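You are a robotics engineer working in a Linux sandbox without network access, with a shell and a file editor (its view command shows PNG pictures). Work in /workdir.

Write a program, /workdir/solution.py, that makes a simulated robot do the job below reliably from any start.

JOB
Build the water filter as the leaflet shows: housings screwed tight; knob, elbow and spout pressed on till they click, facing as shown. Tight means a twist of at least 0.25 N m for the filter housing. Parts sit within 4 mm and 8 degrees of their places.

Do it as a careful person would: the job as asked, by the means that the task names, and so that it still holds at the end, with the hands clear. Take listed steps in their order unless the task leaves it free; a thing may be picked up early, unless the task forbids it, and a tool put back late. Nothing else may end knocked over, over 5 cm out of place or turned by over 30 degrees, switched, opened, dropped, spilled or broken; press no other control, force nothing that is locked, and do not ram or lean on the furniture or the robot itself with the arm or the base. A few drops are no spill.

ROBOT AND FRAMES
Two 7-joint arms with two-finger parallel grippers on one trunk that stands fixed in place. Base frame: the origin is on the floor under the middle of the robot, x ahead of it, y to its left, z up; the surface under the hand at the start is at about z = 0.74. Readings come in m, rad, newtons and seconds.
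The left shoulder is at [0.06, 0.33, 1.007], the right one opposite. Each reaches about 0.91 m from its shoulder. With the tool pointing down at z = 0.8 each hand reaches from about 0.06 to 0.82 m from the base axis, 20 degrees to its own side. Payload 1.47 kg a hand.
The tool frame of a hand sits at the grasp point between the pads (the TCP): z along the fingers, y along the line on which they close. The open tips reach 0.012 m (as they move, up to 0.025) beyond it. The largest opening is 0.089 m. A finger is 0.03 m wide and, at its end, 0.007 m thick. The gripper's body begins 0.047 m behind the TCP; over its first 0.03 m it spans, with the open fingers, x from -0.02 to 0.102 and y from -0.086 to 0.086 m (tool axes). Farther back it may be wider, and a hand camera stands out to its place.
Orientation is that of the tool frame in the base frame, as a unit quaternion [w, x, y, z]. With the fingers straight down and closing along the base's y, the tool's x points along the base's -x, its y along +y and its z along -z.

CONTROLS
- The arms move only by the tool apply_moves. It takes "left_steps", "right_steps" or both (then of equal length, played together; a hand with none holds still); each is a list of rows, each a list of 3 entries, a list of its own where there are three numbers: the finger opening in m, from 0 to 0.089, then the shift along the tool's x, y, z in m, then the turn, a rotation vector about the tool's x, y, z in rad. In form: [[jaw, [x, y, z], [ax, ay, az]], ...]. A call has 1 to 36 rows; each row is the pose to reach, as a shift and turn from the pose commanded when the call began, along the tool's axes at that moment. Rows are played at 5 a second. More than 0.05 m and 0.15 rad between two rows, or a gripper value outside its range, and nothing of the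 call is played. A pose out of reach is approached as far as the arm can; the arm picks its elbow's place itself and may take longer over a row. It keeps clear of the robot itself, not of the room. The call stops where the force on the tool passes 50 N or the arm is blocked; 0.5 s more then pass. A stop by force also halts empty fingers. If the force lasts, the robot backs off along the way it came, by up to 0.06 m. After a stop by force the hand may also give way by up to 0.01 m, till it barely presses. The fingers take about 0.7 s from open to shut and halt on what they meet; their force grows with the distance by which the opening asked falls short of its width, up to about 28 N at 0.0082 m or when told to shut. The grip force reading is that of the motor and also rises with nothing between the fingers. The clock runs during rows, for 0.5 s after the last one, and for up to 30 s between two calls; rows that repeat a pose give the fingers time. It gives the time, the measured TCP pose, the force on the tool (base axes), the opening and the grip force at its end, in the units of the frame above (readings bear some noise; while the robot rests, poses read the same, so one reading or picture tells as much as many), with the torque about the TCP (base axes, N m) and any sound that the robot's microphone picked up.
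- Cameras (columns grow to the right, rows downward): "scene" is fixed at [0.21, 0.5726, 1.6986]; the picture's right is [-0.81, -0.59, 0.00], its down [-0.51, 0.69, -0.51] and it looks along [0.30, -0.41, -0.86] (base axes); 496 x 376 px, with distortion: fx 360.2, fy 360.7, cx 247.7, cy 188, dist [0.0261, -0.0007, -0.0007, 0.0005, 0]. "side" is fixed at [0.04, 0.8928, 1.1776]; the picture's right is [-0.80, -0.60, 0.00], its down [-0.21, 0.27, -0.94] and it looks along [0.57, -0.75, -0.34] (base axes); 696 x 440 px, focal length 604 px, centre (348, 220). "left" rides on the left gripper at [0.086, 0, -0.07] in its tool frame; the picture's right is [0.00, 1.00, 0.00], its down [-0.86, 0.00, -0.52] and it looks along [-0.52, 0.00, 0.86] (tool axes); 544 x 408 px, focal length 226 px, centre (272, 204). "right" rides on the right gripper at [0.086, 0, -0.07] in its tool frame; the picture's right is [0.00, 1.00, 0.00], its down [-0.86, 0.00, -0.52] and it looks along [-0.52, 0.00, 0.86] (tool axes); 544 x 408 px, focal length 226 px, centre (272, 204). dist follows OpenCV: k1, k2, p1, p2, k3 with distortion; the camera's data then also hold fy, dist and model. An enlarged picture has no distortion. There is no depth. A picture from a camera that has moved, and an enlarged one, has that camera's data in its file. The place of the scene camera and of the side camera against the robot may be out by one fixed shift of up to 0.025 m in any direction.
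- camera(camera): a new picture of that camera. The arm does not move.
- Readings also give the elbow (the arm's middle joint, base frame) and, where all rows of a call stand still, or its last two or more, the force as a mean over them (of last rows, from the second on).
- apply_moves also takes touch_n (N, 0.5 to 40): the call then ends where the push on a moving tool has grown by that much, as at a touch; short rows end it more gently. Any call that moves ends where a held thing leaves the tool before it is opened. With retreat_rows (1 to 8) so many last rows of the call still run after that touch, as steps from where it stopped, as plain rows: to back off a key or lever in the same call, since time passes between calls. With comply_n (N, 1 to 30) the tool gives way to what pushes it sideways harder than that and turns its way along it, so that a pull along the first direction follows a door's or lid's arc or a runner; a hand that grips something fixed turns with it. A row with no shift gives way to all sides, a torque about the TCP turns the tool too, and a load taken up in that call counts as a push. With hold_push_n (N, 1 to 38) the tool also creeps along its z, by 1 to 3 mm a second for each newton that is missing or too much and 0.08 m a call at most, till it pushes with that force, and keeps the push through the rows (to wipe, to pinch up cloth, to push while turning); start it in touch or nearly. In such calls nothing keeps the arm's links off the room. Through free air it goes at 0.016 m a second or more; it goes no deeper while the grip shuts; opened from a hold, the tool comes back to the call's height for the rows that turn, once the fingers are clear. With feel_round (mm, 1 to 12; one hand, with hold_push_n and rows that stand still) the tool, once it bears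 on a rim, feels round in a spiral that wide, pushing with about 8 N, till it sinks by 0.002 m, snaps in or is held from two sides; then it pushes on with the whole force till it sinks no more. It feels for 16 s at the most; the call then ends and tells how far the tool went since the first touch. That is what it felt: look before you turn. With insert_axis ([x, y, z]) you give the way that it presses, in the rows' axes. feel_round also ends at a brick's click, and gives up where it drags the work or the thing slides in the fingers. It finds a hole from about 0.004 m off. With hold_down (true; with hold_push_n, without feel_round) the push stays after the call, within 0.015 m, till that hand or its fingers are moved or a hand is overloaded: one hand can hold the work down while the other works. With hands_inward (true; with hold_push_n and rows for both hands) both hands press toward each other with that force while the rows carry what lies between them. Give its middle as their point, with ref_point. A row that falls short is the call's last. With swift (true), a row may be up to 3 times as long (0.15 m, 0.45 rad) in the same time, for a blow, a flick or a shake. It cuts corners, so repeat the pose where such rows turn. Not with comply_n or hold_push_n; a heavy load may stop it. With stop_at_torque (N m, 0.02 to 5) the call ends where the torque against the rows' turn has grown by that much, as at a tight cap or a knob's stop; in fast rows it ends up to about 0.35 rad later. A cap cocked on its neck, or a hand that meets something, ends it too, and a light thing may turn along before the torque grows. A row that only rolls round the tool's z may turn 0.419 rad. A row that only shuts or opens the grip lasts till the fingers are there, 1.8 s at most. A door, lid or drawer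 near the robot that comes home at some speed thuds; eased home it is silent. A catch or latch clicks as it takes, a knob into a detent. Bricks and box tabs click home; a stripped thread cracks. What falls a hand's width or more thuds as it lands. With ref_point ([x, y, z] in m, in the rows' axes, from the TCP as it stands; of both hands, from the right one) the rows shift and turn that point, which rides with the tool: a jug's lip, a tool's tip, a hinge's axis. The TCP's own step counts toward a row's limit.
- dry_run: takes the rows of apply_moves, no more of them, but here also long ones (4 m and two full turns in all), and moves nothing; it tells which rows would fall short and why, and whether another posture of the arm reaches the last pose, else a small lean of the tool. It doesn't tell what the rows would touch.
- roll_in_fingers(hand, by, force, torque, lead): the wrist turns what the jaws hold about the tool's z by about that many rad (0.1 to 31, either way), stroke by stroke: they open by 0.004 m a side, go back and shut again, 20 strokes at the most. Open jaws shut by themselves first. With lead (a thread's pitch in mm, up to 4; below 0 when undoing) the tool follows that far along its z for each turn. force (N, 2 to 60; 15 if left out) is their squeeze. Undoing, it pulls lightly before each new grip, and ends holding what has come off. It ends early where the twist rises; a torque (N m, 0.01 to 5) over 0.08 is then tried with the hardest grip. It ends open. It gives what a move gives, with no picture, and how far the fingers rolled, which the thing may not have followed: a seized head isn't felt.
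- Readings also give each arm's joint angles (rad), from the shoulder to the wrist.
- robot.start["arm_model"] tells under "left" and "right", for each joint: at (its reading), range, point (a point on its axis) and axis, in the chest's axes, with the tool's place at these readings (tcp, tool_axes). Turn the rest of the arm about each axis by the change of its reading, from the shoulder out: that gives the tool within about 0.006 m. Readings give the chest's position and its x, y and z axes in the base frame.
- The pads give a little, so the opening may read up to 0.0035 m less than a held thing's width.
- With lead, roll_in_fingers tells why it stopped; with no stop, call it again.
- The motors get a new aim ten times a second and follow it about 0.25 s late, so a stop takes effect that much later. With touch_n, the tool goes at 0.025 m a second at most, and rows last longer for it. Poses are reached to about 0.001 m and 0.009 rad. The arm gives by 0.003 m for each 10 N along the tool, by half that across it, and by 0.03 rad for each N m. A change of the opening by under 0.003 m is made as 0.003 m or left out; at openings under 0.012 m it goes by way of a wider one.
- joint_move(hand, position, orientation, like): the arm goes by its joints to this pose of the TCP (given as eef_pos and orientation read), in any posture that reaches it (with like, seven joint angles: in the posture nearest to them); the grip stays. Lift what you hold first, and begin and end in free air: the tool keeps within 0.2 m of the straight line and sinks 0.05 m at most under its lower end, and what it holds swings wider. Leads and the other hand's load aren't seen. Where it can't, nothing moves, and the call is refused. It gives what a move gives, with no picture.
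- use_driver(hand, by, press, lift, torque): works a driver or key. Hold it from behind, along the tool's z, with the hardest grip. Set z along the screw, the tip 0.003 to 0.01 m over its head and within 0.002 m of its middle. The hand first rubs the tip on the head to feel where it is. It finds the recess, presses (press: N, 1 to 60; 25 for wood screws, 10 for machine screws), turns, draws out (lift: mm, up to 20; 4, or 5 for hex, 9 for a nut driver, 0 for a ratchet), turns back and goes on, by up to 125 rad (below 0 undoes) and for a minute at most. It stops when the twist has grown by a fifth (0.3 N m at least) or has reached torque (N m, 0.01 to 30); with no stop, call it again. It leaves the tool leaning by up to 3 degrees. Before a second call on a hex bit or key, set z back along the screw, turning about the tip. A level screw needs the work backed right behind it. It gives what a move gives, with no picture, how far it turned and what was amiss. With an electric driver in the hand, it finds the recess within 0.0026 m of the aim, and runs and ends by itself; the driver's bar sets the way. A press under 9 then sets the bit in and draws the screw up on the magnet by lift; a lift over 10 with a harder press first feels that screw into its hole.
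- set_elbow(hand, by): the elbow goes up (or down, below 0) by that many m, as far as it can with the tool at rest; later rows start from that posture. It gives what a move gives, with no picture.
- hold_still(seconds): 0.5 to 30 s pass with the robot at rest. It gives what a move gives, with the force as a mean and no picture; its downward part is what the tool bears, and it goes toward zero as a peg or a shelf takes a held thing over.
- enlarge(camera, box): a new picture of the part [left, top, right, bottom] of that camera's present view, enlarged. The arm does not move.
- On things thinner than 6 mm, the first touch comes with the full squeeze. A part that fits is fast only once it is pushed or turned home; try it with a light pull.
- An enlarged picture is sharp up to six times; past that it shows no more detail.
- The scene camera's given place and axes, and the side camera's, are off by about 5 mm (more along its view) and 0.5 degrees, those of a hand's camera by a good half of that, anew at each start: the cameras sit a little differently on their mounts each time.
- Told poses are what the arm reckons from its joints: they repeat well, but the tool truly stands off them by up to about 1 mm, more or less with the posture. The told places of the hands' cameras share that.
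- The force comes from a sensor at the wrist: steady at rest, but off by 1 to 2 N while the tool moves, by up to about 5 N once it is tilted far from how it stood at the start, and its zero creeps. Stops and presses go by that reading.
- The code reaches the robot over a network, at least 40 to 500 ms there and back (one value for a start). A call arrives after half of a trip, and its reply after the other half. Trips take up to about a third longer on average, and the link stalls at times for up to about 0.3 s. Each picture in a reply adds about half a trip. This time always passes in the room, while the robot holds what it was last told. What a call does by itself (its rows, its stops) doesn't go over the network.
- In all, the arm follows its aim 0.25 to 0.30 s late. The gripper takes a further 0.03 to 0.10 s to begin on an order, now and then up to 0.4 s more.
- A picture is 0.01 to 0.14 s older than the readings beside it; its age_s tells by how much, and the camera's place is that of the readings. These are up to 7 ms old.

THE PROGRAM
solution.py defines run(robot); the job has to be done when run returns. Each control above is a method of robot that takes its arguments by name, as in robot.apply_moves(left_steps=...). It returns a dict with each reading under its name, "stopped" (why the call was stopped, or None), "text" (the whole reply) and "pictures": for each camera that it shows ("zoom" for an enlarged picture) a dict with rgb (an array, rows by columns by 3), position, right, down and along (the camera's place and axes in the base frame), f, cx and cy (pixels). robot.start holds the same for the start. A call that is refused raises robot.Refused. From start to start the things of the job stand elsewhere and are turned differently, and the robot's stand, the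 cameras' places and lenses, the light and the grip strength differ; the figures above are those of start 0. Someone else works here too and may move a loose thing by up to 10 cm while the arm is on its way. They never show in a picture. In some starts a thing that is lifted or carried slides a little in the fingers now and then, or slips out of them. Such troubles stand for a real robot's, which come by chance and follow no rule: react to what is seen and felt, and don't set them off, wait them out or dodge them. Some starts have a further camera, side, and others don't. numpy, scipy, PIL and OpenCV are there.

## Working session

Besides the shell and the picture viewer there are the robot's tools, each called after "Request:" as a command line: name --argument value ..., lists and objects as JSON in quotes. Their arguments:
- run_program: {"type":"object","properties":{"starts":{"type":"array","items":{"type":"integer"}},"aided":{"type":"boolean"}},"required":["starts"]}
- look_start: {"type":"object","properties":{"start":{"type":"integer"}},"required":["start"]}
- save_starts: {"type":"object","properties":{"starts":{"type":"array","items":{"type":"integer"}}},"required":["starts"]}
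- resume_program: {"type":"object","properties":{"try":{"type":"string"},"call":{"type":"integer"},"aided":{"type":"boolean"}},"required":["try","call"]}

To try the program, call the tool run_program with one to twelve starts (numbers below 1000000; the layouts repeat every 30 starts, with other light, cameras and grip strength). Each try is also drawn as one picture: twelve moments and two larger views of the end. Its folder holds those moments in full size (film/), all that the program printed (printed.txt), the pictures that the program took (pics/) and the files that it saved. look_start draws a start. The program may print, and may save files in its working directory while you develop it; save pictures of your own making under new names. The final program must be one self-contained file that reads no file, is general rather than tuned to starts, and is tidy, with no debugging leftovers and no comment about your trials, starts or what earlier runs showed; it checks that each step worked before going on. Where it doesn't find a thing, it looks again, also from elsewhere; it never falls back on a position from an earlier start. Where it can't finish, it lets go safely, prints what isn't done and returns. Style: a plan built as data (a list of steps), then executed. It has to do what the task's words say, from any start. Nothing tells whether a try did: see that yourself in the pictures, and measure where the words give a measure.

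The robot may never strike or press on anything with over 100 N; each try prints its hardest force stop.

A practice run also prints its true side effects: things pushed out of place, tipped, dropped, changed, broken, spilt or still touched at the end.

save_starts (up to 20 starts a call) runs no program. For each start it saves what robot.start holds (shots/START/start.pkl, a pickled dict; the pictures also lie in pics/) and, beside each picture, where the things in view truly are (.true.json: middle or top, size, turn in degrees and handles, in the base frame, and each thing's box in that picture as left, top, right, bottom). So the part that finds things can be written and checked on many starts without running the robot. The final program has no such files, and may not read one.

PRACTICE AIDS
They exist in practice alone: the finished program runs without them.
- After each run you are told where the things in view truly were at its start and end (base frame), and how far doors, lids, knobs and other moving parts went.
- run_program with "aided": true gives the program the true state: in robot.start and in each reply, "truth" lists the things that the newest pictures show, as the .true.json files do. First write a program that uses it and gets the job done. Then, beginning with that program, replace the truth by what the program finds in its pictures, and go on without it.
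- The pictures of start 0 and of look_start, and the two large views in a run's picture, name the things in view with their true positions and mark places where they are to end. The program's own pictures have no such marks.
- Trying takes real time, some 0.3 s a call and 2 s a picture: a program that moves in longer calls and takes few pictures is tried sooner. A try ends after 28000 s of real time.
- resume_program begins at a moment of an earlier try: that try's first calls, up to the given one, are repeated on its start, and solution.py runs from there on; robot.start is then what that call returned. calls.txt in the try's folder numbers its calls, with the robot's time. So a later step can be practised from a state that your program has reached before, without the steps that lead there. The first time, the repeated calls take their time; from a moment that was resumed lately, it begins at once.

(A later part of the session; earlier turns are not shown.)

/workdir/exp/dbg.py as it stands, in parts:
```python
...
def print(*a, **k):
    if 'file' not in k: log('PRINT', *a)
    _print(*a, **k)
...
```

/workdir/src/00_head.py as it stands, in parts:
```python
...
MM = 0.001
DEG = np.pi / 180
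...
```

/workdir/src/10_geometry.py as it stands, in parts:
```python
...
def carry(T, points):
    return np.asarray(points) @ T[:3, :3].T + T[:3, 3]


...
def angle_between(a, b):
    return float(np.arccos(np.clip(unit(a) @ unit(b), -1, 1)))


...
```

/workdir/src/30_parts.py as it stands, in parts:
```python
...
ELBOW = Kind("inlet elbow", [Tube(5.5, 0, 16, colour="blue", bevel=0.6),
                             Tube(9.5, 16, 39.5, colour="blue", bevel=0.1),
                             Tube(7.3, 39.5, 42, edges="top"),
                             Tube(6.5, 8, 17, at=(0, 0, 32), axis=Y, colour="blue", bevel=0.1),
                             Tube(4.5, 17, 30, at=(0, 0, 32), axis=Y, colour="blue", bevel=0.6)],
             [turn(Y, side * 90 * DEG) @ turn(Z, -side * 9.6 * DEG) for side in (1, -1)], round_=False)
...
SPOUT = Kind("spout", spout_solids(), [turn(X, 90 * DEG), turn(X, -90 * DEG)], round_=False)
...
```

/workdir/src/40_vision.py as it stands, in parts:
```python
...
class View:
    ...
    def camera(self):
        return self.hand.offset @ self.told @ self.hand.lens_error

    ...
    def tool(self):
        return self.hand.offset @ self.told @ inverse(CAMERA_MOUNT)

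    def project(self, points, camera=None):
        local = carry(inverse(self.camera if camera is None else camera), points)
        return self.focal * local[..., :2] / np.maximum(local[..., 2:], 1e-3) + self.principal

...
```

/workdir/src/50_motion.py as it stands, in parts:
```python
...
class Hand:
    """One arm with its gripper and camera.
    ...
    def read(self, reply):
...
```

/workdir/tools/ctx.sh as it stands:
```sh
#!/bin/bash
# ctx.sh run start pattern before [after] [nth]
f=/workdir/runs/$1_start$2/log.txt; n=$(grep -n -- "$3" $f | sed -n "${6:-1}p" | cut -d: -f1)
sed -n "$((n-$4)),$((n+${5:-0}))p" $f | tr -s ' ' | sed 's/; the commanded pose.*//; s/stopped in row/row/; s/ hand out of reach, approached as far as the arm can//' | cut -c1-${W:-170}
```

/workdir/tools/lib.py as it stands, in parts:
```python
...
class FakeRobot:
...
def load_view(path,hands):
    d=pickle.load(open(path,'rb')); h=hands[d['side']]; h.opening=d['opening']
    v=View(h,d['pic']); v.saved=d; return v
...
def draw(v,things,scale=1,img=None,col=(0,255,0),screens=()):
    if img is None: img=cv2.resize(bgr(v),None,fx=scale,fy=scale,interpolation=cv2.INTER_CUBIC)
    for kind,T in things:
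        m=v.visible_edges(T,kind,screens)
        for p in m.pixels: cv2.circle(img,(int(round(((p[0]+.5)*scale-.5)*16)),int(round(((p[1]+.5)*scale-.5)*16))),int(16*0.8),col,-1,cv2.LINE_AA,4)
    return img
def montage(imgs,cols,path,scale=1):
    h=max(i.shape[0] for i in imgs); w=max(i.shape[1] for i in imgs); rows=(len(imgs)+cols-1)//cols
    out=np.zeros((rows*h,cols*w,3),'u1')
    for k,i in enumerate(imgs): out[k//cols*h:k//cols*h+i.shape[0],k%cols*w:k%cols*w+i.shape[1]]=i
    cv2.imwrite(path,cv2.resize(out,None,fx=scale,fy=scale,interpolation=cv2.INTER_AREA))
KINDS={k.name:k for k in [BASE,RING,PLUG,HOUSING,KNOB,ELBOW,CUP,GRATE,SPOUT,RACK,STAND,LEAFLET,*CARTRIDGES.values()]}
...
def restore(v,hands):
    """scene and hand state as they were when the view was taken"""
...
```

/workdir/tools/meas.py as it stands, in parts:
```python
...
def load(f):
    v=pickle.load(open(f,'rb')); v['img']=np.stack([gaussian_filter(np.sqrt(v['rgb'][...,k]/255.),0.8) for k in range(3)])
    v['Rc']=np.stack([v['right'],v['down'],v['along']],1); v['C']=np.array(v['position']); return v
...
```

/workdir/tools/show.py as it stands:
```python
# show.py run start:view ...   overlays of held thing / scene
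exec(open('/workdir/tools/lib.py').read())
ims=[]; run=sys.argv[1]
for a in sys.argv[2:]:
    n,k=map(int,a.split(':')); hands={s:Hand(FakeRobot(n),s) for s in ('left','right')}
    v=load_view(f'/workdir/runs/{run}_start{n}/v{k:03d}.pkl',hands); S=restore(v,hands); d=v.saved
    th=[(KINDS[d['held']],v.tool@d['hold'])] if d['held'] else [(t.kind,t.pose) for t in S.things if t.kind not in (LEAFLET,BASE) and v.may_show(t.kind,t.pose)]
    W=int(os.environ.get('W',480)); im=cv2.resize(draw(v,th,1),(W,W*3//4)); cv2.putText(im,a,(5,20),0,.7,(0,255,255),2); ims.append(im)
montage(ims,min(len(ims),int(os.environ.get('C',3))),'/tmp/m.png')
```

```bash
cd /workdir; W=200 tools/ctx.sh 019 10 "spout did not click" 42 0 | cut -c1-190; grep -n "claim" runs/019_start10/log.txt | tail -1 | cut -c1-400
```

```text
[544 1304s] . r [ 0.6618 -0.437 0.9271] w25.2 F [ 0.5 -0.9 0.7] J3 -0.1 J7 1.0 
[545 1309s] . r [ 0.6628 -0.392 0.8313] w25.2 F [ 0.6 -0.9 0.7] J3 -0.1 J7 0.9 
[546 1311s] . r [ 0.6632 -0.3902 0.8278] w25.2 F [ 0.3 -0.9 0.7] J3 -0.1 J7 0.9 
[547 1312s] . r [ 0.6631 -0.3901 0.8275] w9.6 F [ 0.6 -0.8 0.5] J3 -0.1 J7 0.9 
[548 1314s] . r [ 0.663 -0.39 0.8622] w9.6 F [ 0.4 -0.9 -0.4] J3 -0.1 J7 0.9 
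[549 1316s] . r [ 0.6004 -0.1986 0.8877] w9.6 F [ 0.3 -1. -0.4] J3 0.0 J7 1.0 
[550 1317s] . r [ 0.5999 -0.1981 0.8882] w9.6 F [ 0.3 -0.9 -0.3] J3 0.0 J7 1.0 
[551 1317s] locate v79 spout HELD sup 0.66 col 0.26 moved [ 0. 12.1 1. ] [-2.2 -0. 0. ] 
[551 1317s] held v79 spout True moved [-8.8 0.1 9.4] [-0.1 2.3 -0.7] 
[552 1319s] . r [ 0.6002 -0.2116 0.8861] w9.6 F [ 0.2 -0.7 -0.3] J3 0.0 J7 0.9 
[553 1320s] . r [ 0.6009 -0.2108 0.8867] w9.6 F [ 0.4 -0.7 -0.2] J3 0.0 J7 0.9 
[554 1322s] . r [ 0.6013 -0.2117 0.8864] w9.6 F [ 0.6 -1. -0.1] J3 0.0 J7 0.9 
[555 1324s] . r [ 0.6013 -0.2113 0.8665] w9.6 F [ 0.2 -0.8 -0.3] J3 0.0 J7 0.9 
[556 1326s] . r [ 0.6012 -0.2114 0.8637] w9.6 F [ 0.4 -0.9 0.9] J3 0.0 J7 0.9 row 5 (right hand): TOUCH
[557 1335s] . r [ 0.6049 -0.2146 0.8472] w9.6 F [ 0.4 -1.2 1. ] J3 0.0 J7 0.9 row 2 (right hand): it sank and bears again, or is held from two sides; the com the right tool went since the fi
[557 1335s] LOWERED spout True [ 4. -3.2 -0.3]
[558 1336s] . r [ 0.605 -0.2147 0.8471] w9.6 F [-0.1 -1.1 2.7] J3 0.0 J7 0.9 
[559 1337s] . r [ 0.6051 -0.2148 0.8471] w9.6 F [-0.7 -1.2 5.1] J3 0.0 J7 0.9 
[560 1337s] . r [ 0.6052 -0.2149 0.847 ] w9.6 F [-1.5 -1.4 7.1] J3 0.0 J7 0.9 
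[561 1338s] . r [ 0.605 -0.215 0.847] w9.6 F [-0.8 -0.9 8.1] J3 0.0 J7 0.9 
[562 1339s] . r [ 0.605 -0.2151 0.8469] w9.6 F [-1.4 -1.9 11.5] J3 0.0 J7 0.9 
[563 1340s] . r [ 0.6051 -0.2152 0.8473] w9.6 F [-2. -2.2 13.5] J3 0.0 J7 0.9 
[564 1341s] . r [ 0.605 -0.2153 0.8472] w9.6 F [-1.1 -1.5 14.6] J3 0.0 J7 0.9 
[565 1342s] . r [ 0.605 -0.2154 0.8472] w9.6 F [-1.4 -1.6 16.3] J3 0.0 J7 0.8 
[566 1342s] . r [ 0.6051 -0.2155 0.8471] w9.6 F [-2.1 -1.7 18.2] J3 0.0 J7 0.8 
[567 1343s] . r [ 0.6049 -0.2157 0.847 ] w9.6 F [-1.2 -1.4 19.2] J3 0.0 J7 0.8 
[568 1344s] . r [ 0.6048 -0.2157 0.847 ] w9.6 F [-1.3 -2.2 20.9] J3 0.0 J7 0.8 
[569 1345s] . r [ 0.6051 -0.216 0.8467] w9.6 F [-2.3 -3. 24.2] J3 0.0 J7 0.8 
[570 1346s] . r [ 0.6048 -0.2171 0.846 ] w9.6 F [-1.7 -3.1 25. ] J3 0.0 J7 0.8 
[571 1347s] . r [ 0.6049 -0.2172 0.8459] w9.6 F [-2.5 -3.5 26. ] J3 0.0 J7 0.8 
[572 1348s] . r [ 0.6048 -0.2176 0.8451] w9.6 F [-1.2 -2.8 26.5] J3 0.0 J7 0.8 
[573 1348s] . r [ 0.6044 -0.218 0.8432] w9.6 F [-1. -2.9 26.1] J3 0.0 J7 0.8 
[574 1349s] . r [ 0.604 -0.218 0.8426] w9.6 F [ 0.4 -2.1 26. ] J3 0.0 J7 0.8 
[575 1350s] . r [ 0.6042 -0.2185 0.8414] w9.6 F [-0.8 -2.9 27.2] J3 0.0 J7 0.8 
[576 1351s] . r [ 0.6042 -0.2188 0.8412] w9.6 F [ 0.3 -2.4 28.6] J3 0.0 J7 0.8 
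[577 1352s] . r [ 0.6045 -0.2196 0.8408] w9.6 F [-0.1 -3.2 29.5] J3 0.0 J7 0.8 
[578 1352s] . r [ 0.6046 -0.2199 0.8405] w9.6 F [-0.1 -3.3 30.2] J3 0.0 J7 0.8 
[579 1353s] . r [ 0.605 -0.2212 0.8393] w9.6 F [-0.2 -4.2 30.9] J3 0.0 J7 0.8 
[580 1354s] . r [ 0.6048 -0.222 0.8387] w9.6 F [ 0.1 -4.8 31.4] J3 0.0 J7 0.8 
[581 1356s] . r [ 0.6049 -0.2232 0.8381] w9.6 F [ 0.4 -2.4 -0.1] J3 0.0 J7 0.8 
[582 1357s] . r [ 0.6044 -0.222 0.8387] w18.8 F [ 0.3 -1.3 0.9] J3 0.0 J7 0.8 
[583 1359s] . r [ 0.6042 -0.2732 0.9388] w18.8 F [ 0.6 -1. -0.3] J3 -0.0 J7 0.9 
[583 1359s] PRINT spout pressed into the o: the spout did not click
683:[600 1389s] claim spout 0.52 [ 0.748 -0.439  0.749] z0.0 | spout 0.41 [ 0.751 -0.436  0.75 ] z-0.0 LEFT []
```

```bash
cd /workdir; W=200 tools/ctx.sh 019 16 "spout did not click" 42 0 | cut -c1-190; grep -n "claim" runs/019_start16/log.txt | tail -1 | cut -c1-400
```

```text
[541 1401s] . r [ 0.5985 -0.1086 0.8959] w9.7 F [-0.5 0.6 -1.2] J3 0.1 J7 1.0 
[541 1401s] SHORT [1.7 0.4 4.8] [-0.01 0.45 0.13 1.87 1.08 1.06 1. ]
[542 1402s] . r [ 0.5995 -0.109 0.8816] w9.7 F [-0.8 0.4 -0.7] J3 0.1 J7 1.0 
[542 1402s] SHORT [1. 0.6 4.4] [-0.01 0.48 0.13 1.87 1.08 1.05 0.98]
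[543 1403s] . r [ 0.5994 -0.109 0.8816] w9.7 F [-0.7 0.4 -0.8] J3 0.1 J7 1.0 
[543 1403s] SHORT [1.1 0.6 4.4] [-0.01 0.47 0.13 1.87 1.08 1.04 0.98]
[544 1403s] locate v80 spout HELD sup 0.62 col 0.26 moved [ 0. -2.3 3.9] [ 2.6 0. -0. ] 
[544 1403s] held v80 spout True moved [-1.9 0.2 -0.4] [ 0.1 -1.2 -1.4] 
[545 1405s] . r [ 0.5986 -0.1097 0.8804] w9.7 F [-0.7 0.2 -1.1] J3 0.1 J7 1.0 
[545 1405s] SHORT [ 1.5 -0.1 3.8] [0. 0.47 0.12 1.86 1.05 1.04 1.02]
[546 1407s] . r [ 0.6002 -0.1108 0.8835] w9.7 F [-0.8 0.4 -0.7] J3 0.1 J7 1.0 
[547 1408s] . r [ 0.5996 -0.1096 0.8842] w9.7 F [-0.6 0.3 -0.9] J3 0.1 J7 1.0 
[548 1411s] . r [ 0.5998 -0.1095 0.8643] w9.7 F [-0.6 0.5 -0.8] J3 0.1 J7 1.0 
[549 1412s] . r [ 0.6001 -0.1096 0.8626] w9.7 F [-0.5 0.6 0.1] J3 0.1 J7 1.0 row 4 (right hand): TOUCH
[550 1421s] . r [ 0.6049 -0.1131 0.8468] w9.7 F [-0.6 -0.2 1. ] J3 0.1 J7 1.0 row 2 (right hand): it sank and bears again, or is held from two sides; the com the right tool went since the fi
[550 1421s] LOWERED spout True [ 4.8 -3.3 1.6]
[551 1422s] . r [ 0.6049 -0.1132 0.8467] w9.7 F [-1.1 -0.1 2.5] J3 0.1 J7 1.0 
[552 1423s] . r [ 0.605 -0.1133 0.8467] w9.7 F [-1.9 -0.2 4.5] J3 0.1 J7 1.0 
[553 1424s] . r [ 0.6051 -0.1134 0.8466] w9.7 F [-2.6 -0.6 6.4] J3 0.1 J7 1.0 
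[554 1425s] . r [ 0.6049 -0.1136 0.8466] w9.7 F [-1.5 -0.4 8.6] J3 0.1 J7 0.9 
[555 1426s] . r [ 0.6051 -0.1135 0.8466] w9.7 F [-3. -1.6 11. ] J3 0.1 J7 0.9 
[556 1427s] . r [ 0.605 -0.1136 0.8465] w9.7 F [-2.7 -0.7 12.2] J3 0.1 J7 0.9 
[557 1428s] . r [ 0.6049 -0.1137 0.8464] w9.7 F [-2.1 -1. 13.3] J3 0.1 J7 0.9 
[558 1429s] . r [ 0.6049 -0.1137 0.8463] w9.7 F [-2.4 -1.4 14.9] J3 0.1 J7 0.9 
[559 1430s] . r [ 0.6049 -0.1139 0.8462] w9.7 F [-1.9 -0.5 16. ] J3 0.1 J7 0.9 
[560 1431s] . r [ 0.605 -0.114 0.8462] w9.7 F [-2.8 -1. 19.1] J3 0.1 J7 0.9 
[561 1432s] . r [ 0.605 -0.114 0.8461] w9.7 F [-2.4 -1.4 20.9] J3 0.1 J7 0.9 
[562 1433s] . r [ 0.605 -0.1141 0.8461] w9.7 F [-2.8 -1.5 22.3] J3 0.1 J7 0.9 
[563 1434s] . r [ 0.6047 -0.1146 0.846 ] w9.7 F [-2.4 -1.3 23.5] J3 0.1 J7 0.9 
[564 1435s] . r [ 0.6048 -0.1148 0.8459] w9.7 F [-2.9 -2.4 25.4] J3 0.1 J7 0.9 
[565 1436s] . r [ 0.6051 -0.1162 0.8448] w9.7 F [-2.3 -2.3 25.4] J3 0.1 J7 0.9 
[566 1437s] . r [ 0.605 -0.1164 0.8445] w9.7 F [-2. -2.5 26.4] J3 0.1 J7 0.9 
[567 1438s] . r [ 0.6049 -0.1165 0.8443] w9.7 F [-2.5 -2.6 27.9] J3 0.1 J7 0.9 
[568 1439s] . r [ 0.6048 -0.1169 0.8438] w9.7 F [-2.2 -1.9 29.2] J3 0.1 J7 0.9 
[569 1440s] . r [ 0.6049 -0.1173 0.8433] w9.7 F [-2.8 -2.2 30.9] J3 0.1 J7 0.9 
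[570 1441s] . r [ 0.6048 -0.1178 0.843 ] w9.7 F [-1.9 -2.3 31. ] J3 0.1 J7 0.9 
[571 1442s] . r [ 0.6047 -0.1186 0.8423] w9.7 F [-2. -2.6 32.1] J3 0.1 J7 0.9 
[572 1443s] . r [ 0.6052 -0.1204 0.8411] w9.7 F [-2.3 -4. 32.5] J3 0.1 J7 0.9 
[573 1444s] . r [ 0.6051 -0.1209 0.8406] w9.7 F [-1.4 -4.4 33.5] J3 0.1 J7 0.9 
[574 1445s] . r [ 0.6053 -0.1218 0.8403] w9.7 F [-1.5 -1.2 1.4] J3 0.1 J7 0.9 
[575 1447s] . r [ 0.6056 -0.121 0.8399] w18.3 F [-0.9 0.2 -0.2] J3 0.1 J7 0.9 
[576 1449s] . r [ 0.605 -0.1731 0.9406] w18.3 F [-0.5 0.6 -0.5] J3 0.1 J7 1.0 
[576 1449s] PRINT spout pressed into the o: the spout did not click
669:[583 1460s] claim spout 0.58 [ 0.489 -0.104  0.749] z0.0 | spout 0.49 [ 0.488 -0.104  0.742] z0.0 | spout 0.26 [ 0.571 -0.061  0.781] z0.0 | spout 0.26 [ 0.571 -0.066  0.781] z0.0 LEFT []
```

```bash
cd /workdir; for s in 10 16 17 18; do grep -n "TAKE.*spout\|spout HELD\|held v.*spout\|LOWERED spout\|SIGHT spout" runs/019_start$s/log.txt | cut -c1-170 | head -8; done; python3 tools/show.py 019 10:79 16:80 17:$(grep "held v.*spout" runs/019_start17/log.txt | sed 's/.*held v\([0-9]*\).*/\1/' | head -1) 10:78 16:79 18:$(grep "held v.*spout" runs/019_start18/log.txt | sed 's/.*held v\([0-9]*\).*/\1/' | head -1)
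```

```text
621:[537 1292s] TAKE [ 0.63  -0.369  0.831] spout r c6.0 g0.0 w9 p-50 [yaw88 lean50>yaw90 lean50] to [ 0.601 -0.18   0.787]
627:[543 1303s] SIGHT spout True [ 0.6641 -0.3717  0.765 ] yaw -1.5
635:[551 1317s] locate v79 spout HELD sup 0.66 col 0.26 moved [ 0.  12.1  1. ] [-2.2 -0.   0. ] 
636:[551 1317s] held v79 spout True moved [-8.8  0.1  9.4] [-0.1  2.3 -0.7] 
643:[557 1335s] LOWERED spout True [ 4.  -3.2 -0.3]
596:[518 1343s] TAKE [ 0.601 -0.336  0.831] spout r c6.1 g0.0 w9 p-50 [yaw89 lean50>yaw90 lean50] to [ 0.6   -0.08   0.787]
602:[524 1353s] SIGHT spout True [ 0.6342 -0.3359  0.765 ] yaw -0.5
612:[534 1372s] locate v79 spout HELD sup 0.80 col 0.26 moved [-0.   8.6  0.5] [-3.6 -0.  -0. ] 
613:[534 1372s] held v79 spout True moved [-6.6  0.2  7.3] [ 0.   3.7 -0.5] 
620:[540 1399s] LOWERED spout False [-0.3  0.2 14.7]
627:[544 1403s] locate v80 spout HELD sup 0.62 col 0.26 moved [ 0.  -2.3  3.9] [ 2.6  0.  -0. ] 
628:[544 1403s] held v80 spout True moved [-1.9  0.2 -0.4] [ 0.1 -1.2 -1.4] 
636:[550 1421s] LOWERED spout True [ 4.8 -3.3  1.6]
598:[527 1324s] TAKE [ 0.593 -0.227  0.831] spout r c6.0 g0.0 w9 p-50 [yaw84 lean50>yaw90 lean50] to [ 0.6   -0.028  0.787]
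605:[534 1334s] SIGHT spout True [ 0.6267 -0.2316  0.765 ] yaw -5.7
614:[543 1351s] locate v79 spout HELD sup 0.56 col 0.26 moved [-0.1  1.  10.5] [-5.9  0.  -0. ] 
615:[543 1351s] held v79 spout True moved [-1.8  0.3  0.7] [ 0.   2.7 -0.5] 
622:[549 1362s] LOWERED spout True [ 0.1 -1.4  5. ]
638:[565 1381s] SIGHT spout True [ 0.5987 -0.0285  0.786 ] yaw 0.5
679:[589 1424s] TAKE [ 0.627 -0.28   0.831] spout r c6.0 g0.0 w9 p-50 [yaw90 lean50>yaw89 lean50] to [ 0.6   -0.081  0.787]
686:[596 1435s] SIGHT spout True [ 0.6616 -0.2796  0.765 ] yaw -0.2
696:[606 1453s] locate v87 spout HELD sup 0.73 col 0.26 moved [ 0.1 10.4 -0. ] [-4.1  0.   0. ] 
697:[606 1453s] held v87 spout True moved [-0.4  0.7  0.9] [ 0.1  3.4 -1.8] 
704:[612 1465s] LOWERED spout True [-0.5 -1.5  0.4]
718:[626 1481s] SIGHT spout True [ 0.5983 -0.0815  0.786 ] yaw 0.1
```

View /tmp/m.png

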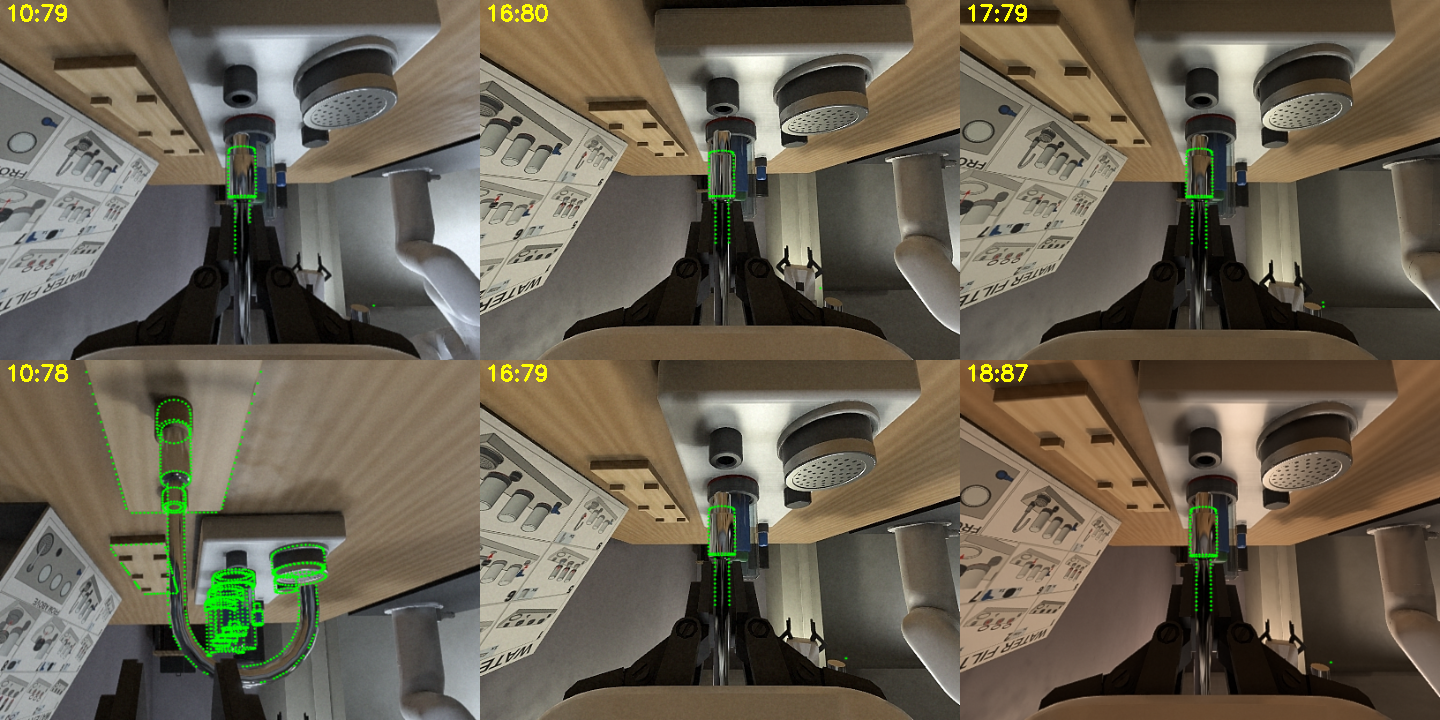

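```bash
cd /workdir; cat > tools/slides.py <<'E'
exec(open('/workdir/tools/lib.py').read())
for run in sys.argv[1:]:
  for dirn in sorted(glob.glob(f'/workdir/runs/{run}_start*')):
    n=int(dirn.split('start')[1]); hands={s:Hand(FakeRobot(n),s) for s in ('left','right')}; cnt=0
    for f in sorted(glob.glob(dirn+'/v*.pkl')):
        d=pickle.load(open(f,'rb'))
        if not d['held'] or not d['truth']: continue
        kind=KINDS[d['held']]; ts=[t for t in d['truth'] if t['name']==kind.name]
        if not ts: continue
        v=load_view(f,hands); restore(v,hands); T=v.tool@d['hold']; c=carry(T,kind.centre); cnt+=1
        t=min(ts,key=lambda t:np.linalg.norm(t['centre']-c)); e=(t['centre']-c)/MM; tilt=angle_between(T[:3,2],Z)/DEG
        if (np.linalg.norm(e)>3.2 and kind is not ELBOW) or np.linalg.norm(e)>4 or abs(t['tilt']-tilt)>4:
            print(run,n,f[-7:-4],kind.name,'err base',e.round(1),'tool',(v.tool[:3,:3].T@e).round(1),'tilt %d/%.0f'%(t['tilt'],tilt),'lean %.0f'%(angle_between(v.tool[:3,2],-Z)/DEG))
E
python3 tools/slides.py 019 017
```

```text
019 10 023 sealing ring err base [0.1 0.1 2.4] tool [ 0.9 -0.  -2.2] tilt 16/0 lean 20
019 10 028 sealing ring err base [ 1.5  3.3 -5.4] tool [-5.3  0.4  3.8] tilt 10/0 lean 20
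019 11 077 inlet elbow err base [-0.4  0.1  3.2] tool [-2.6  0.2 -1.9] tilt 92/0 lean 60
019 11 079 inlet elbow err base [-2.2  0.3  0.6] tool [-2.1  0.1 -1. ] tilt 86/0 lean 10
019 11 084 inlet elbow err base [-5.   1.2  0.3] tool [-5.  -0.4 -1.2] tilt 86/0 lean 10
019 13 020 sealing ring err base [1.3 2.5 2.1] tool [-2.8 -0.7 -2.1] tilt 5/0 lean 0
019 13 035 white cartridge err base [1.4 2.6 1.3] tool [-3.   0.1 -1.3] tilt 0/0 lean 0
019 13 059 filter housing err base [1.4 3.4 0.2] tool [-3.7  0.5 -0.2] tilt 0/0 lean 0
019 13 061 filter housing err base [0.4 0.5 3.3] tool [ 2.7  0.5 -1.8] tilt 0/0 lean 50
019 13 063 filter housing err base [1.2 3.1 0.5] tool [-3.3  0.5 -0.5] tilt 0/0 lean 0
019 13 065 filter housing err base [0.7 0.5 3.2] tool [ 2.7  0.8 -1.8] tilt 0/0 lean 50
019 15 047 end plug err base [1.2 3.2 0.2] tool [-3.3  0.5 -0.2] tilt 1/0 lean 0
019 15 053 filter housing err base [-1.3  3.2  0.8] tool [-3.1  0.5  1.6] tilt 2/0 lean 40
019 15 059 filter housing err base [1.  4.2 0.9] tool [-4.2  1.2 -0.9] tilt 0/0 lean 1
019 15 061 filter housing err base [  1.2  -2.3 -11.1] tool [-2.2 -0.5 11.2] tilt 92/92 lean 2
019 17 027 sealing ring err base [-1.3 -1.6  1.9] tool [-1.2  0.7 -2.5] tilt 11/0 lean 20
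019 17 063 filter housing err base [ -0.3  -0.3 -16.4] tool [ 0.3  0.2 16.4] tilt 0/0 lean 0
019 18 065 filter housing err base [0.8 3.5 0. ] tool [-3.1  2.  -0.1] tilt 0/0 lean 0
019 18 073 tap knob err base [-1.9  2.6  0.7] tool [-2.7  0.4 -1.8] tilt 0/0 lean 20
019 30 036 sealing ring err base [-4.6 -3.5 -4.6] tool [-7.   0.7  2.4] tilt 14/0 lean 20
019 30 059 blue cartridge err base [-1.2 -0.6  0.4] tool [-0.5  0.6 -1.2] tilt 179/0 lean 50
017 0 028 sealing ring err base [-0.3 -0.1  1.1] tool [ 0.1 -0.  -1.1] tilt 5/0 lean 20
017 1 024 sealing ring err base [-1.5 -0.6  0.6] tool [-1.3 -0.3 -1.1] tilt 8/0 lean 20
017 2 027 sealing ring err base [-4.3 -1.7 -4. ] tool [-5.7 -0.6  2.1] tilt 15/0 lean 20
017 3 023 sealing ring err base [-3.6 -2.6 -4.9] tool [-5.8  0.5  3. ] tilt 13/0 lean 21
017 3 024 sealing ring err base [0.1 0.5 5.1] tool [ 2.7 -0.4 -4.3] tilt 10/0 lean 29
017 3 025 sealing ring err base [0.3 0.6 7.8] tool [ 4.2 -0.3 -6.7] tilt 6/0 lean 28
017 3 029 sealing ring err base [0.2 0.1 1. ] tool [ 0.6 -0.  -0.9] tilt 8/0 lean 20
017 5 038 black cartridge err base [ 1.6  2.4 -3.1] tool [-2.9 -0.2  3.1] tilt 0/0 lean 0
017 5 050 end plug err base [1.5 2.8 0.6] tool [-3.   0.9 -0.6] tilt 1/0 lean 0
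017 6 024 sealing ring err base [0.5 0.  1.4] tool [ 0.9  0.2 -1.1] tilt 12/0 lean 20
017 6 028 sealing ring err base [-0.1 -0.2  0.5] tool [-0.   0.1 -0.6] tilt 6/0 lean 20
017 7 028 sealing ring err base [-0.9  0.8  0.3] tool [-0.3 -1.1 -0.4] tilt 13/0 lean 20
017 7 056 filter housing err base [ 0.1  1.4 -3.3] tool [-1.3  0.6  3.3] tilt 0/0 lean 0
017 8 025 sealing ring err base [-0.7 -1.2  0.5] tool [-0.9  0.7 -0.8] tilt 6/0 lean 20
017 8 029 sealing ring err base [-0.6 -1.3  3.1] tool [-0.   0.9 -3.3] tilt 8/0 lean 20
```

```bash
cd /workdir; python3 - <<'E'
exec(open('/workdir/tools/lib.py').read())
ims=[]
for run,n,k in (('019',10,79),('019',17,79),('019',18,87),('019',16,79)):
    hands={s:Hand(FakeRobot(n),s) for s in ('left','right')}
    v=load_view(f'/workdir/runs/{run}_start{n}/v{k:03d}.pkl',hands); S=restore(v,hands); T=v.tool@v.saved['hold']
    c=v.project(carry(T,(0,0,0.02))); print(v.focal, v.size, np.linalg.norm(v.camera[:3,3]-T[:3,3]), v.camera[:3,3]-T[:3,3])
    im=draw(v,[(SPOUT,T)],4); x,y=(c*4).astype(int); ims.append(im[max(y-400,0):y+400,x-180:x+180])
montage(ims,4,'/tmp/m.png')
E
grep -h "LOWERED spout\|held v.*spout" runs/01[67]_start*/log.txt | cut -c1-110
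```

```text
226.4 [544 408] 0.13305525028505658 [ 0.0019 -0.1268  0.0404]
226.4 [544 408] 0.1386447835043994 [-0.0012 -0.1329  0.0393]
226.4 [544 408] 0.13690544178637878 [ 0.0017 -0.1302  0.0423]
226.4 [544 408] 0.13885873013965647 [ 0.0009 -0.1324  0.0418]
[279 491s] held v39 spout True moved [-0.8  0.6  1. ] [ 0.   3.8 -0.9] 
[283 505s] LOWERED spout True [ 2.2 -1.3  0.3]
[307 588s] held v44 spout True moved [-6.4 -0.   7.7] [ 0.  -2.1 -0.2] 
[313 614s] LOWERED spout True [ 2.8 -1.1 -1.5]
[265 519s] held v39 spout True moved [-2.6 -0.6  0.7] [0.  2.5 0.4] 
[269 529s] LOWERED spout True [0.3 0.6 0.8]
[310 559s] held v43 spout True moved [-0.5  0.5  0.8] [ 0.   3.3 -0.7] 
[315 575s] LOWERED spout True [ 2.6 -3.3  0.5]
[543 1332s] held v78 spout True moved [-5.8 -0.2  7. ] [ 0.3  5.2 -0.7] 
[547 1350s] LOWERED spout True [3.2 5.9 0.4]
[560 1316s] held v79 spout True moved [-2.1  0.2  0.6] [-0.   2.5 -1. ] 
[566 1343s] LOWERED spout True [-0.1 -0.1 -1.5]
```

View /tmp/m.png

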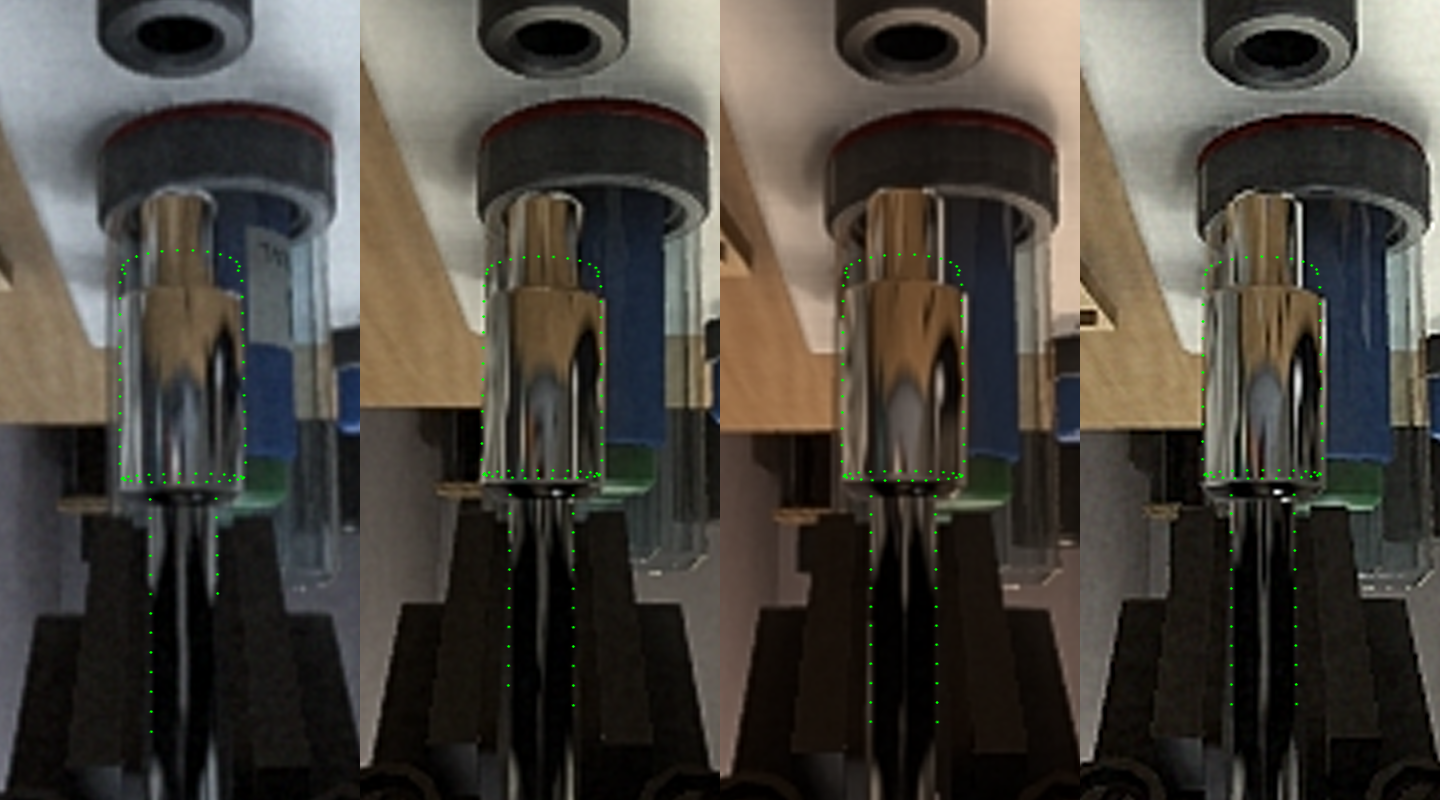

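```bash
cd /workdir; grep -h "calibrated" runs/019_start*/log.txt | cut -c1-120; grep "locate v\|held v\|TAKE" runs/019_start13/log.txt | grep -v HELD | tr -s ' ' | cut -c1-150 | sed -n '19,48p'
```

```text
[37 58s] calibrated right [ 0.5906 -0.015   0.74  ] [-1.7 -1.2  0.5] [6.4 3.6 4. ]
[49 79s] calibrated left [ 0.5895 -0.0156  0.74  ] [ 1.1  1.  -0.6] [ 6.6 -2.7  1.5]
[36 62s] calibrated right [0.5905 0.135  0.74  ] [ 1.7 -0.6  1.6] [-5.3 -3.7 -3.6]
[51 90s] calibrated left [0.5906 0.1348 0.74  ] [-1.5  0.7 -3. ] [-0.3  1.7 -2.4]
[34 56s] calibrated right [ 0.5906 -0.015   0.74  ] [ 0.1 -0.9 -7.5] [-7.1  1.5 -2.5]
[47 78s] calibrated left [ 0.5901 -0.0151  0.74  ] [-1.6 -0.2  6.6] [0.6 0.3 2.1]
[35 60s] calibrated right [0.5901 0.1333 0.74  ] [1.1 2.6 0.6] [ 1.6  0.  -1.1]
[50 91s] calibrated left [0.59   0.1344 0.74  ] [-1.6  0.6 -0.8] [-2.1  1.4  7.6]
[36 66s] calibrated right [0.5898 0.1854 0.74  ] [-0.9 -1.8 -0.5] [6.1 4.4 0.5]
[50 94s] calibrated left [0.5905 0.1847 0.74  ] [-1.4 -0.8 -1.8] [-0.6  4.5  4.3]
[36 61s] calibrated right [0.6403 0.1843 0.74  ] [ 1.6 -1.6  3.2] [ 0.1 -2.1  0.2]
[49 83s] calibrated left [0.6393 0.1843 0.74  ] [ 1.8 -1.9  1.7] [ 1.1 -1.2  0.9]
[36 66s] calibrated right [0.5902 0.0849 0.74  ] [-0.7 -1.  -5.3] [-2.9 -3.8  6.6]
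[51 96s] calibrated left [0.5901 0.084  0.74  ] [-1.3 -0.8 -2.8] [-1.7 -0.1  4.6]
[36 60s] calibrated right [0.5903 0.1366 0.74  ] [ 0.3 -1.9 -5.3] [ 5.2  0.8 -1.3]
[51 91s] calibrated left [0.5907 0.1353 0.74  ] [-2.4  0.7  3.1] [2.2 0.5 0.8]
[35 57s] calibrated right [0.5907 0.084  0.74  ] [-2.2 -1.1 -2.7] [ 4.9 -0.5 -0.9]
[50 87s] calibrated left [0.5911 0.0838 0.74  ] [-0.6  0.8  4.8] [ 5.4 -3.   6.8]
[36 57s] calibrated right [0.5911 0.0352 0.74  ] [ 1.  -1.8 -1.5] [ 3.9  7.  -5. ]
[49 78s] calibrated left [0.5905 0.0352 0.74  ] [-2.5  1.6 -4.2] [0.1 1.6 2.4]
[35 54s] calibrated right [0.5904 0.0854 0.74  ] [-0.6 -2.  -5.5] [ 0.8  0.7 -0. ]
[50 83s] calibrated left [0.5907 0.084  0.74  ] [0.5 0.4 8.9] [-1.  -5.   3.1]
[35 65s] calibrated right [0.5897 0.0349 0.74  ] [-0.1 -0.7 -2.2] [-1.3  6.1 -2.6]
[48 90s] calibrated left [0.5894 0.0344 0.74  ] [ 2.5  0.  -4.2] [-2.6  0.3  1.3]
[209 436s] locate v43 black cartridge sup 0.63 col 0.83 moved [-1.5 0.1 0. ] [0. 0. 0.] TRUTH-est [1.3 1.5 0. ] tilt 0 yaw 59.0
[209 436s] TAKE [0.452 0.395 0.777] blue cartridge l c0.8 g0.0 w35 p0 [yaw75 lean0>yaw44 lean0] to [0.59 0.048 0.772]
[212 440s] locate v44 blue cartridge sup 0.71 col 0.76 moved [-0.4 0.2 0. ] [0. 0. 0.] TRUTH-est [0.7 1.4 0. ] tilt 0 yaw -88.0
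[220 456s] held v45 blue cartridge True moved [-1.3 0.1 0. ] [ 0. -0.8 0. ] TRUTH-est [ 0.4 1.4 -0.1] tilt 0 yaw -119.0
[227 484s] locate v46 blue cartridge sup 0.79 col 0.76 moved [-1.3 -0. 0. ] [0. 0. 0.] TRUTH-est [1.2 1.8 0. ] tilt 0 yaw -118.0
[227 484s] TAKE [0.426 0.071 0.749] end plug l c0.5 g0.0 w30 p0 [yaw45 lean0>yaw59 lean0] to [0.59 0.219 0.838]
[230 488s] locate v47 end plug sup 0.89 col 0.83 moved [-1.5 -0.7 0. ] [0. 0. 0.] TRUTH-est [0.6 1.7 0. ] tilt 0 yaw -12.0
[240 506s] held v48 end plug True moved [-3.1 0.1 2. ] [-0. -0.4 -0. ] TRUTH-est [-1. 0. 2.7] tilt 0 yaw 4.0
[240 506s] locate v48 white cartridge sup 0.69 col 0.81 moved [0.3 0.1 0. ] [0. 0. 0.] TRUTH-est [-0. 0.8 0. ] tilt 0 yaw -58.0
[248 520s] locate v49 end plug sup 0.73 col 0.83 moved [-0.5 -1. 0. ] [0. 0. 0.] TRUTH-est [ 0.8 1.9 -0. ] tilt 0 yaw 4.0
[248 520s] TAKE [0.365 0.257 0.749] end plug l c0.5 g0.0 w30 p0 [yaw59 lean0>yaw59 lean0] to [0.589 0.133 0.838]
[251 524s] locate v50 end plug sup 0.77 col 0.83 moved [-0.8 0.4 0. ] [0. 0. 0.] TRUTH-est [0.6 1.7 0. ] tilt 0 yaw -170.0
[260 539s] held v51 end plug True moved [-2.4 0.1 1.9] [-0.1 -2.8 -0. ] TRUTH-est [ 0.1 -0.2 2.1] tilt 1 yaw -170.0
[260 539s] locate v51 black cartridge sup 0.65 col 0.81 moved [ 0.4 -0.2 0. ] [0. 0. 0.] TRUTH-est [0.9 1.7 0. ] tilt 0 yaw 59.0
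[267 551s] locate v52 end plug sup 0.72 col 0.83 moved [ 0.6 -0.6 0. ] [0. 0. 0.] TRUTH-est [ 0.7 2.2 -0. ] tilt 0 yaw -179.0
[267 551s] TAKE [0.601 0.461 0.749] end plug l c0.8 g0.0 w30 p0 [yaw89 lean0>yaw44 lean0] to [0.589 0.048 0.838]
[270 557s] locate v53 end plug sup 0.80 col 0.52 moved [ 0.1 -0.4 0. ] [0. 0. 0.] TRUTH-est [0.8 1.1 0. ] tilt 0 yaw -7.0
[280 576s] held v54 end plug True moved [-2.7 0.1 2.5] [-0.1 -3.4 -0. ] TRUTH-est [-0.7 -0.1 2.5] tilt 1 yaw -52.0
[280 576s] locate v54 blue cartridge sup 0.76 col 0.74 moved [ 0.1 -0.1 0. ] [0. 0. 0.] TRUTH-est [1. 1.9 0. ] tilt 0 yaw -118.0
[286 586s] locate v55 end plug sup 0.70 col 0.83 moved [0.8 0.1 0. ] [0. 0. 0.] TRUTH-est [ 0.4 1.7 -0. ] tilt 0 yaw -55.0
[287 592s] TAKE [ 0.749 -0.341 0.767] filter housing r c6.4 g0.0 w52 p-30 [yaw-151 lean61>yaw105 lean29] to [0.385 0.105 0.74 ]
[290 597s] locate v56 filter housing sup 0.63 col 0.81 moved [ 0.3 -0.3 0. ] [ 0. -0. -0.1] TRUTH-est [ 1.1 2. -0.4] tilt 92 yaw -152.0
[299 618s] held v57 filter housing True moved [ 0.3 -0.3 -0.1] [-0.1 0.6 0.1] TRUTH-est [0.1 1.5 0.9] tilt 0 yaw -75.0
[308 638s] TAKE [0.385 0.105 0.789] filter housing l c0.5 g0.0 w52 p0 [yaw105 lean0>yaw59 lean0] to [0.59 0.218 0.787]
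[311 644s] locate v58 filter housing sup 0.54 col 0.42 moved [-0.4 -1. 0. ] [0. 0. 0.] TRUTH-est [0.4 3. 0. ] tilt 0 yaw -75.0
[321 662s] held v59 filter housing True moved [-4. 0.1 2.1] [-0.2 -1.5 -0. ] TRUTH-est [-0.5 -0.1 2.3] tilt 0 yaw -120.0
[333 777s] TAKE [ 0.392 -0.166 0.767] filter housing r c7.1 g1.7 w52 p50 [yaw153 lean41>yaw-75 lean50] to [0.385 0.105 0.74 ]
[336 782s] locate v60 filter housing sup 0.79 col 0.66 moved [-1.7 1.1 0. ] [-0. 0. -0.1] TRUTH-est [ 1.4 0.6 -0.4] tilt 92 yaw -26.0
[346 803s] held v61 filter housing True moved [ 1.3 -0.2 0.5] [-0. 2.5 -0. ] TRUTH-est [ 0.9 -0.6 2.6] tilt 0 yaw -75.0
[355 825s] TAKE [0.385 0.105 0.789] filter housing l c0.4 g0.0 w52 p0 [yaw104 lean0>yaw59 lean0] to [0.59 0.133 0.787]
```

```bash
cd /workdir; tools/ctx.sh 019 13 "fingers' way" 9 0;  tools/ctx.sh 019 13 "fingers' way" 9 0 2; grep "TAKE.*elbow" runs/019_start13/log.txt | cut -c1-150
```

```text
[459 1220s] . l [0.3295 0.5198 1.0492] w36.7 F [ 0.4 -0.3 -0.5] J3 2.3 J7 -1.1 
[460 1224s] . l [0.3302 0.5188 1.0501] w36.7 F [ 0.3 -0.3 -0.6] J3 0.0 J7 -1.8 
[460 1224s] TAKE [ 0.577 -0.105 0.748] inlet elbow r c2.5 g1.0 w40 p-90 [yaw-172 lean0>yaw180 lean0] to [ 0.436 -0.01 0.749]
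[461 1228s] . r [ 0.5693 -0.1052 0.839 ] w53.2 F [ 0.2 -0.7 -0.2] J3 0.6 J7 0.5 
[462 1229s] . r [ 0.5701 -0.106 0.8391] w53.2 F [ 0.1 -0.6 -0.2] J3 0.6 J7 0.5 
[463 1229s] locate v70 inlet elbow sup 0.87 col 0.83 moved [ 0.5 -0.3 0. ] [ 0. -0. 0.1] TRUTH-est [0.2 1.9 0.1] tilt 90 yaw -82.0
[463 1229s] SIGHT inlet elbow True [ 0.6 -0.112 0.7495] yaw 98.1
[464 1231s] . r [ 0.5708 -0.1069 0.8403] w53.2 F [ 0.1 -0.6 -0.4] J3 0.6 J7 0.5 
[465 1234s] . r [ 0.5713 -0.1062 0.7862] w53.2 F [-0.3 -0.9 0.6] J3 0.5 J7 0.6 row 4 (right hand): TOUCH
[465 1234s] PRINT elbow pressed into the i: the inlet elbow was in the fingers' way
[474 1250s] claim inlet elb 0.87 [ 0.577 -0.105 0.748] z0.0 | inlet elb 0.86 [ 0.577 -0.105 0.748] z0.0 | inlet elb 0.86 [ 0.577 -0.105 0.748] z0.0 | inlet elb 0.74 [ 0.5
[475 1277s] . r [ 0.3304 -0.5203 1.0498] w88.8 F [ 0.2 -0.8 -0.1] J3 -0.0 J7 -1.8 
[475 1277s] TAKE [ 0.577 -0.105 0.748] inlet elbow l c2.7 g1.0 w40 p-90 [yaw-172 lean0>yaw180 lean0] to [ 0.436 -0.01 0.749]
[476 1283s] . l [ 0.5699 -0.1054 0.8379] w54.0 F [ 0.6 0. -0.5] J3 2.2 J7 0.5 
[477 1284s] . l [ 0.5698 -0.1051 0.8383] w54.0 F [ 0.7 0.1 -0.4] J3 2.2 J7 0.5 
[478 1284s] locate v74 inlet elbow sup 0.84 col 0.83 moved [ 0. -0.2 0. ] [0. 0. 0.2] TRUTH-est [0.5 1.7 0.1] tilt 90 yaw -82.0
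[478 1284s] SIGHT inlet elbow True [ 0.5997 -0.1118 0.7495] yaw 98.1
[479 1286s] . l [ 0.5698 -0.1052 0.8383] w54.0 F [ 0.5 0. -0.4] J3 2.2 J7 0.5 
[480 1289s] . l [ 0.5701 -0.1058 0.786 ] w54.0 F [-0.1 0.2 0.6] J3 2.2 J7 0.5 row 4 (left hand): TOUCH
[480 1289s] PRINT elbow pressed into the i: the inlet elbow was in the fingers' way
[460 1224s] TAKE [ 0.577 -0.105  0.748] inlet elbow r c2.5 g1.0 w40 p-90 [yaw-172 lean0>yaw180 lean0] to [ 0.436 -0.01   0.749]
[475 1277s] TAKE [ 0.577 -0.105  0.748] inlet elbow l c2.7 g1.0 w40 p-90 [yaw-172 lean0>yaw180 lean0] to [ 0.436 -0.01   0.749]
[489 1328s] TAKE [ 0.577 -0.104  0.748] inlet elbow l c3.4 g1.0 w40 p90 [yaw7 lean0>yaw49 lean0] to [0.436 0.01  0.749]
[502 1356s] TAKE [ 0.577 -0.104  0.748] inlet elbow r c8.7 g1.0 w40 p-90 [yaw-172 lean0>yaw180 lean0] to [ 0.436 -0.01   0.749]
[516 1428s] TAKE [ 0.577 -0.104  0.748] inlet elbow l c8.9 g1.0 w40 p-90 [yaw-172 lean0>yaw180 lean0] to [ 0.436 -0.01   0.749]
[531 1486s] TAKE [ 0.577 -0.104  0.748] inlet elbow l c9.3 g1.0 w40 p90 [yaw7 lean0>yaw49 lean0] to [0.436 0.01  0.749]
[544 1512s] TAKE [ 0.577 -0.104  0.748] inlet elbow r c14.7 g1.0 w40 p-90 [yaw-172 lean0>yaw180 lean0] to [ 0.436 -0.01   0.749]
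```

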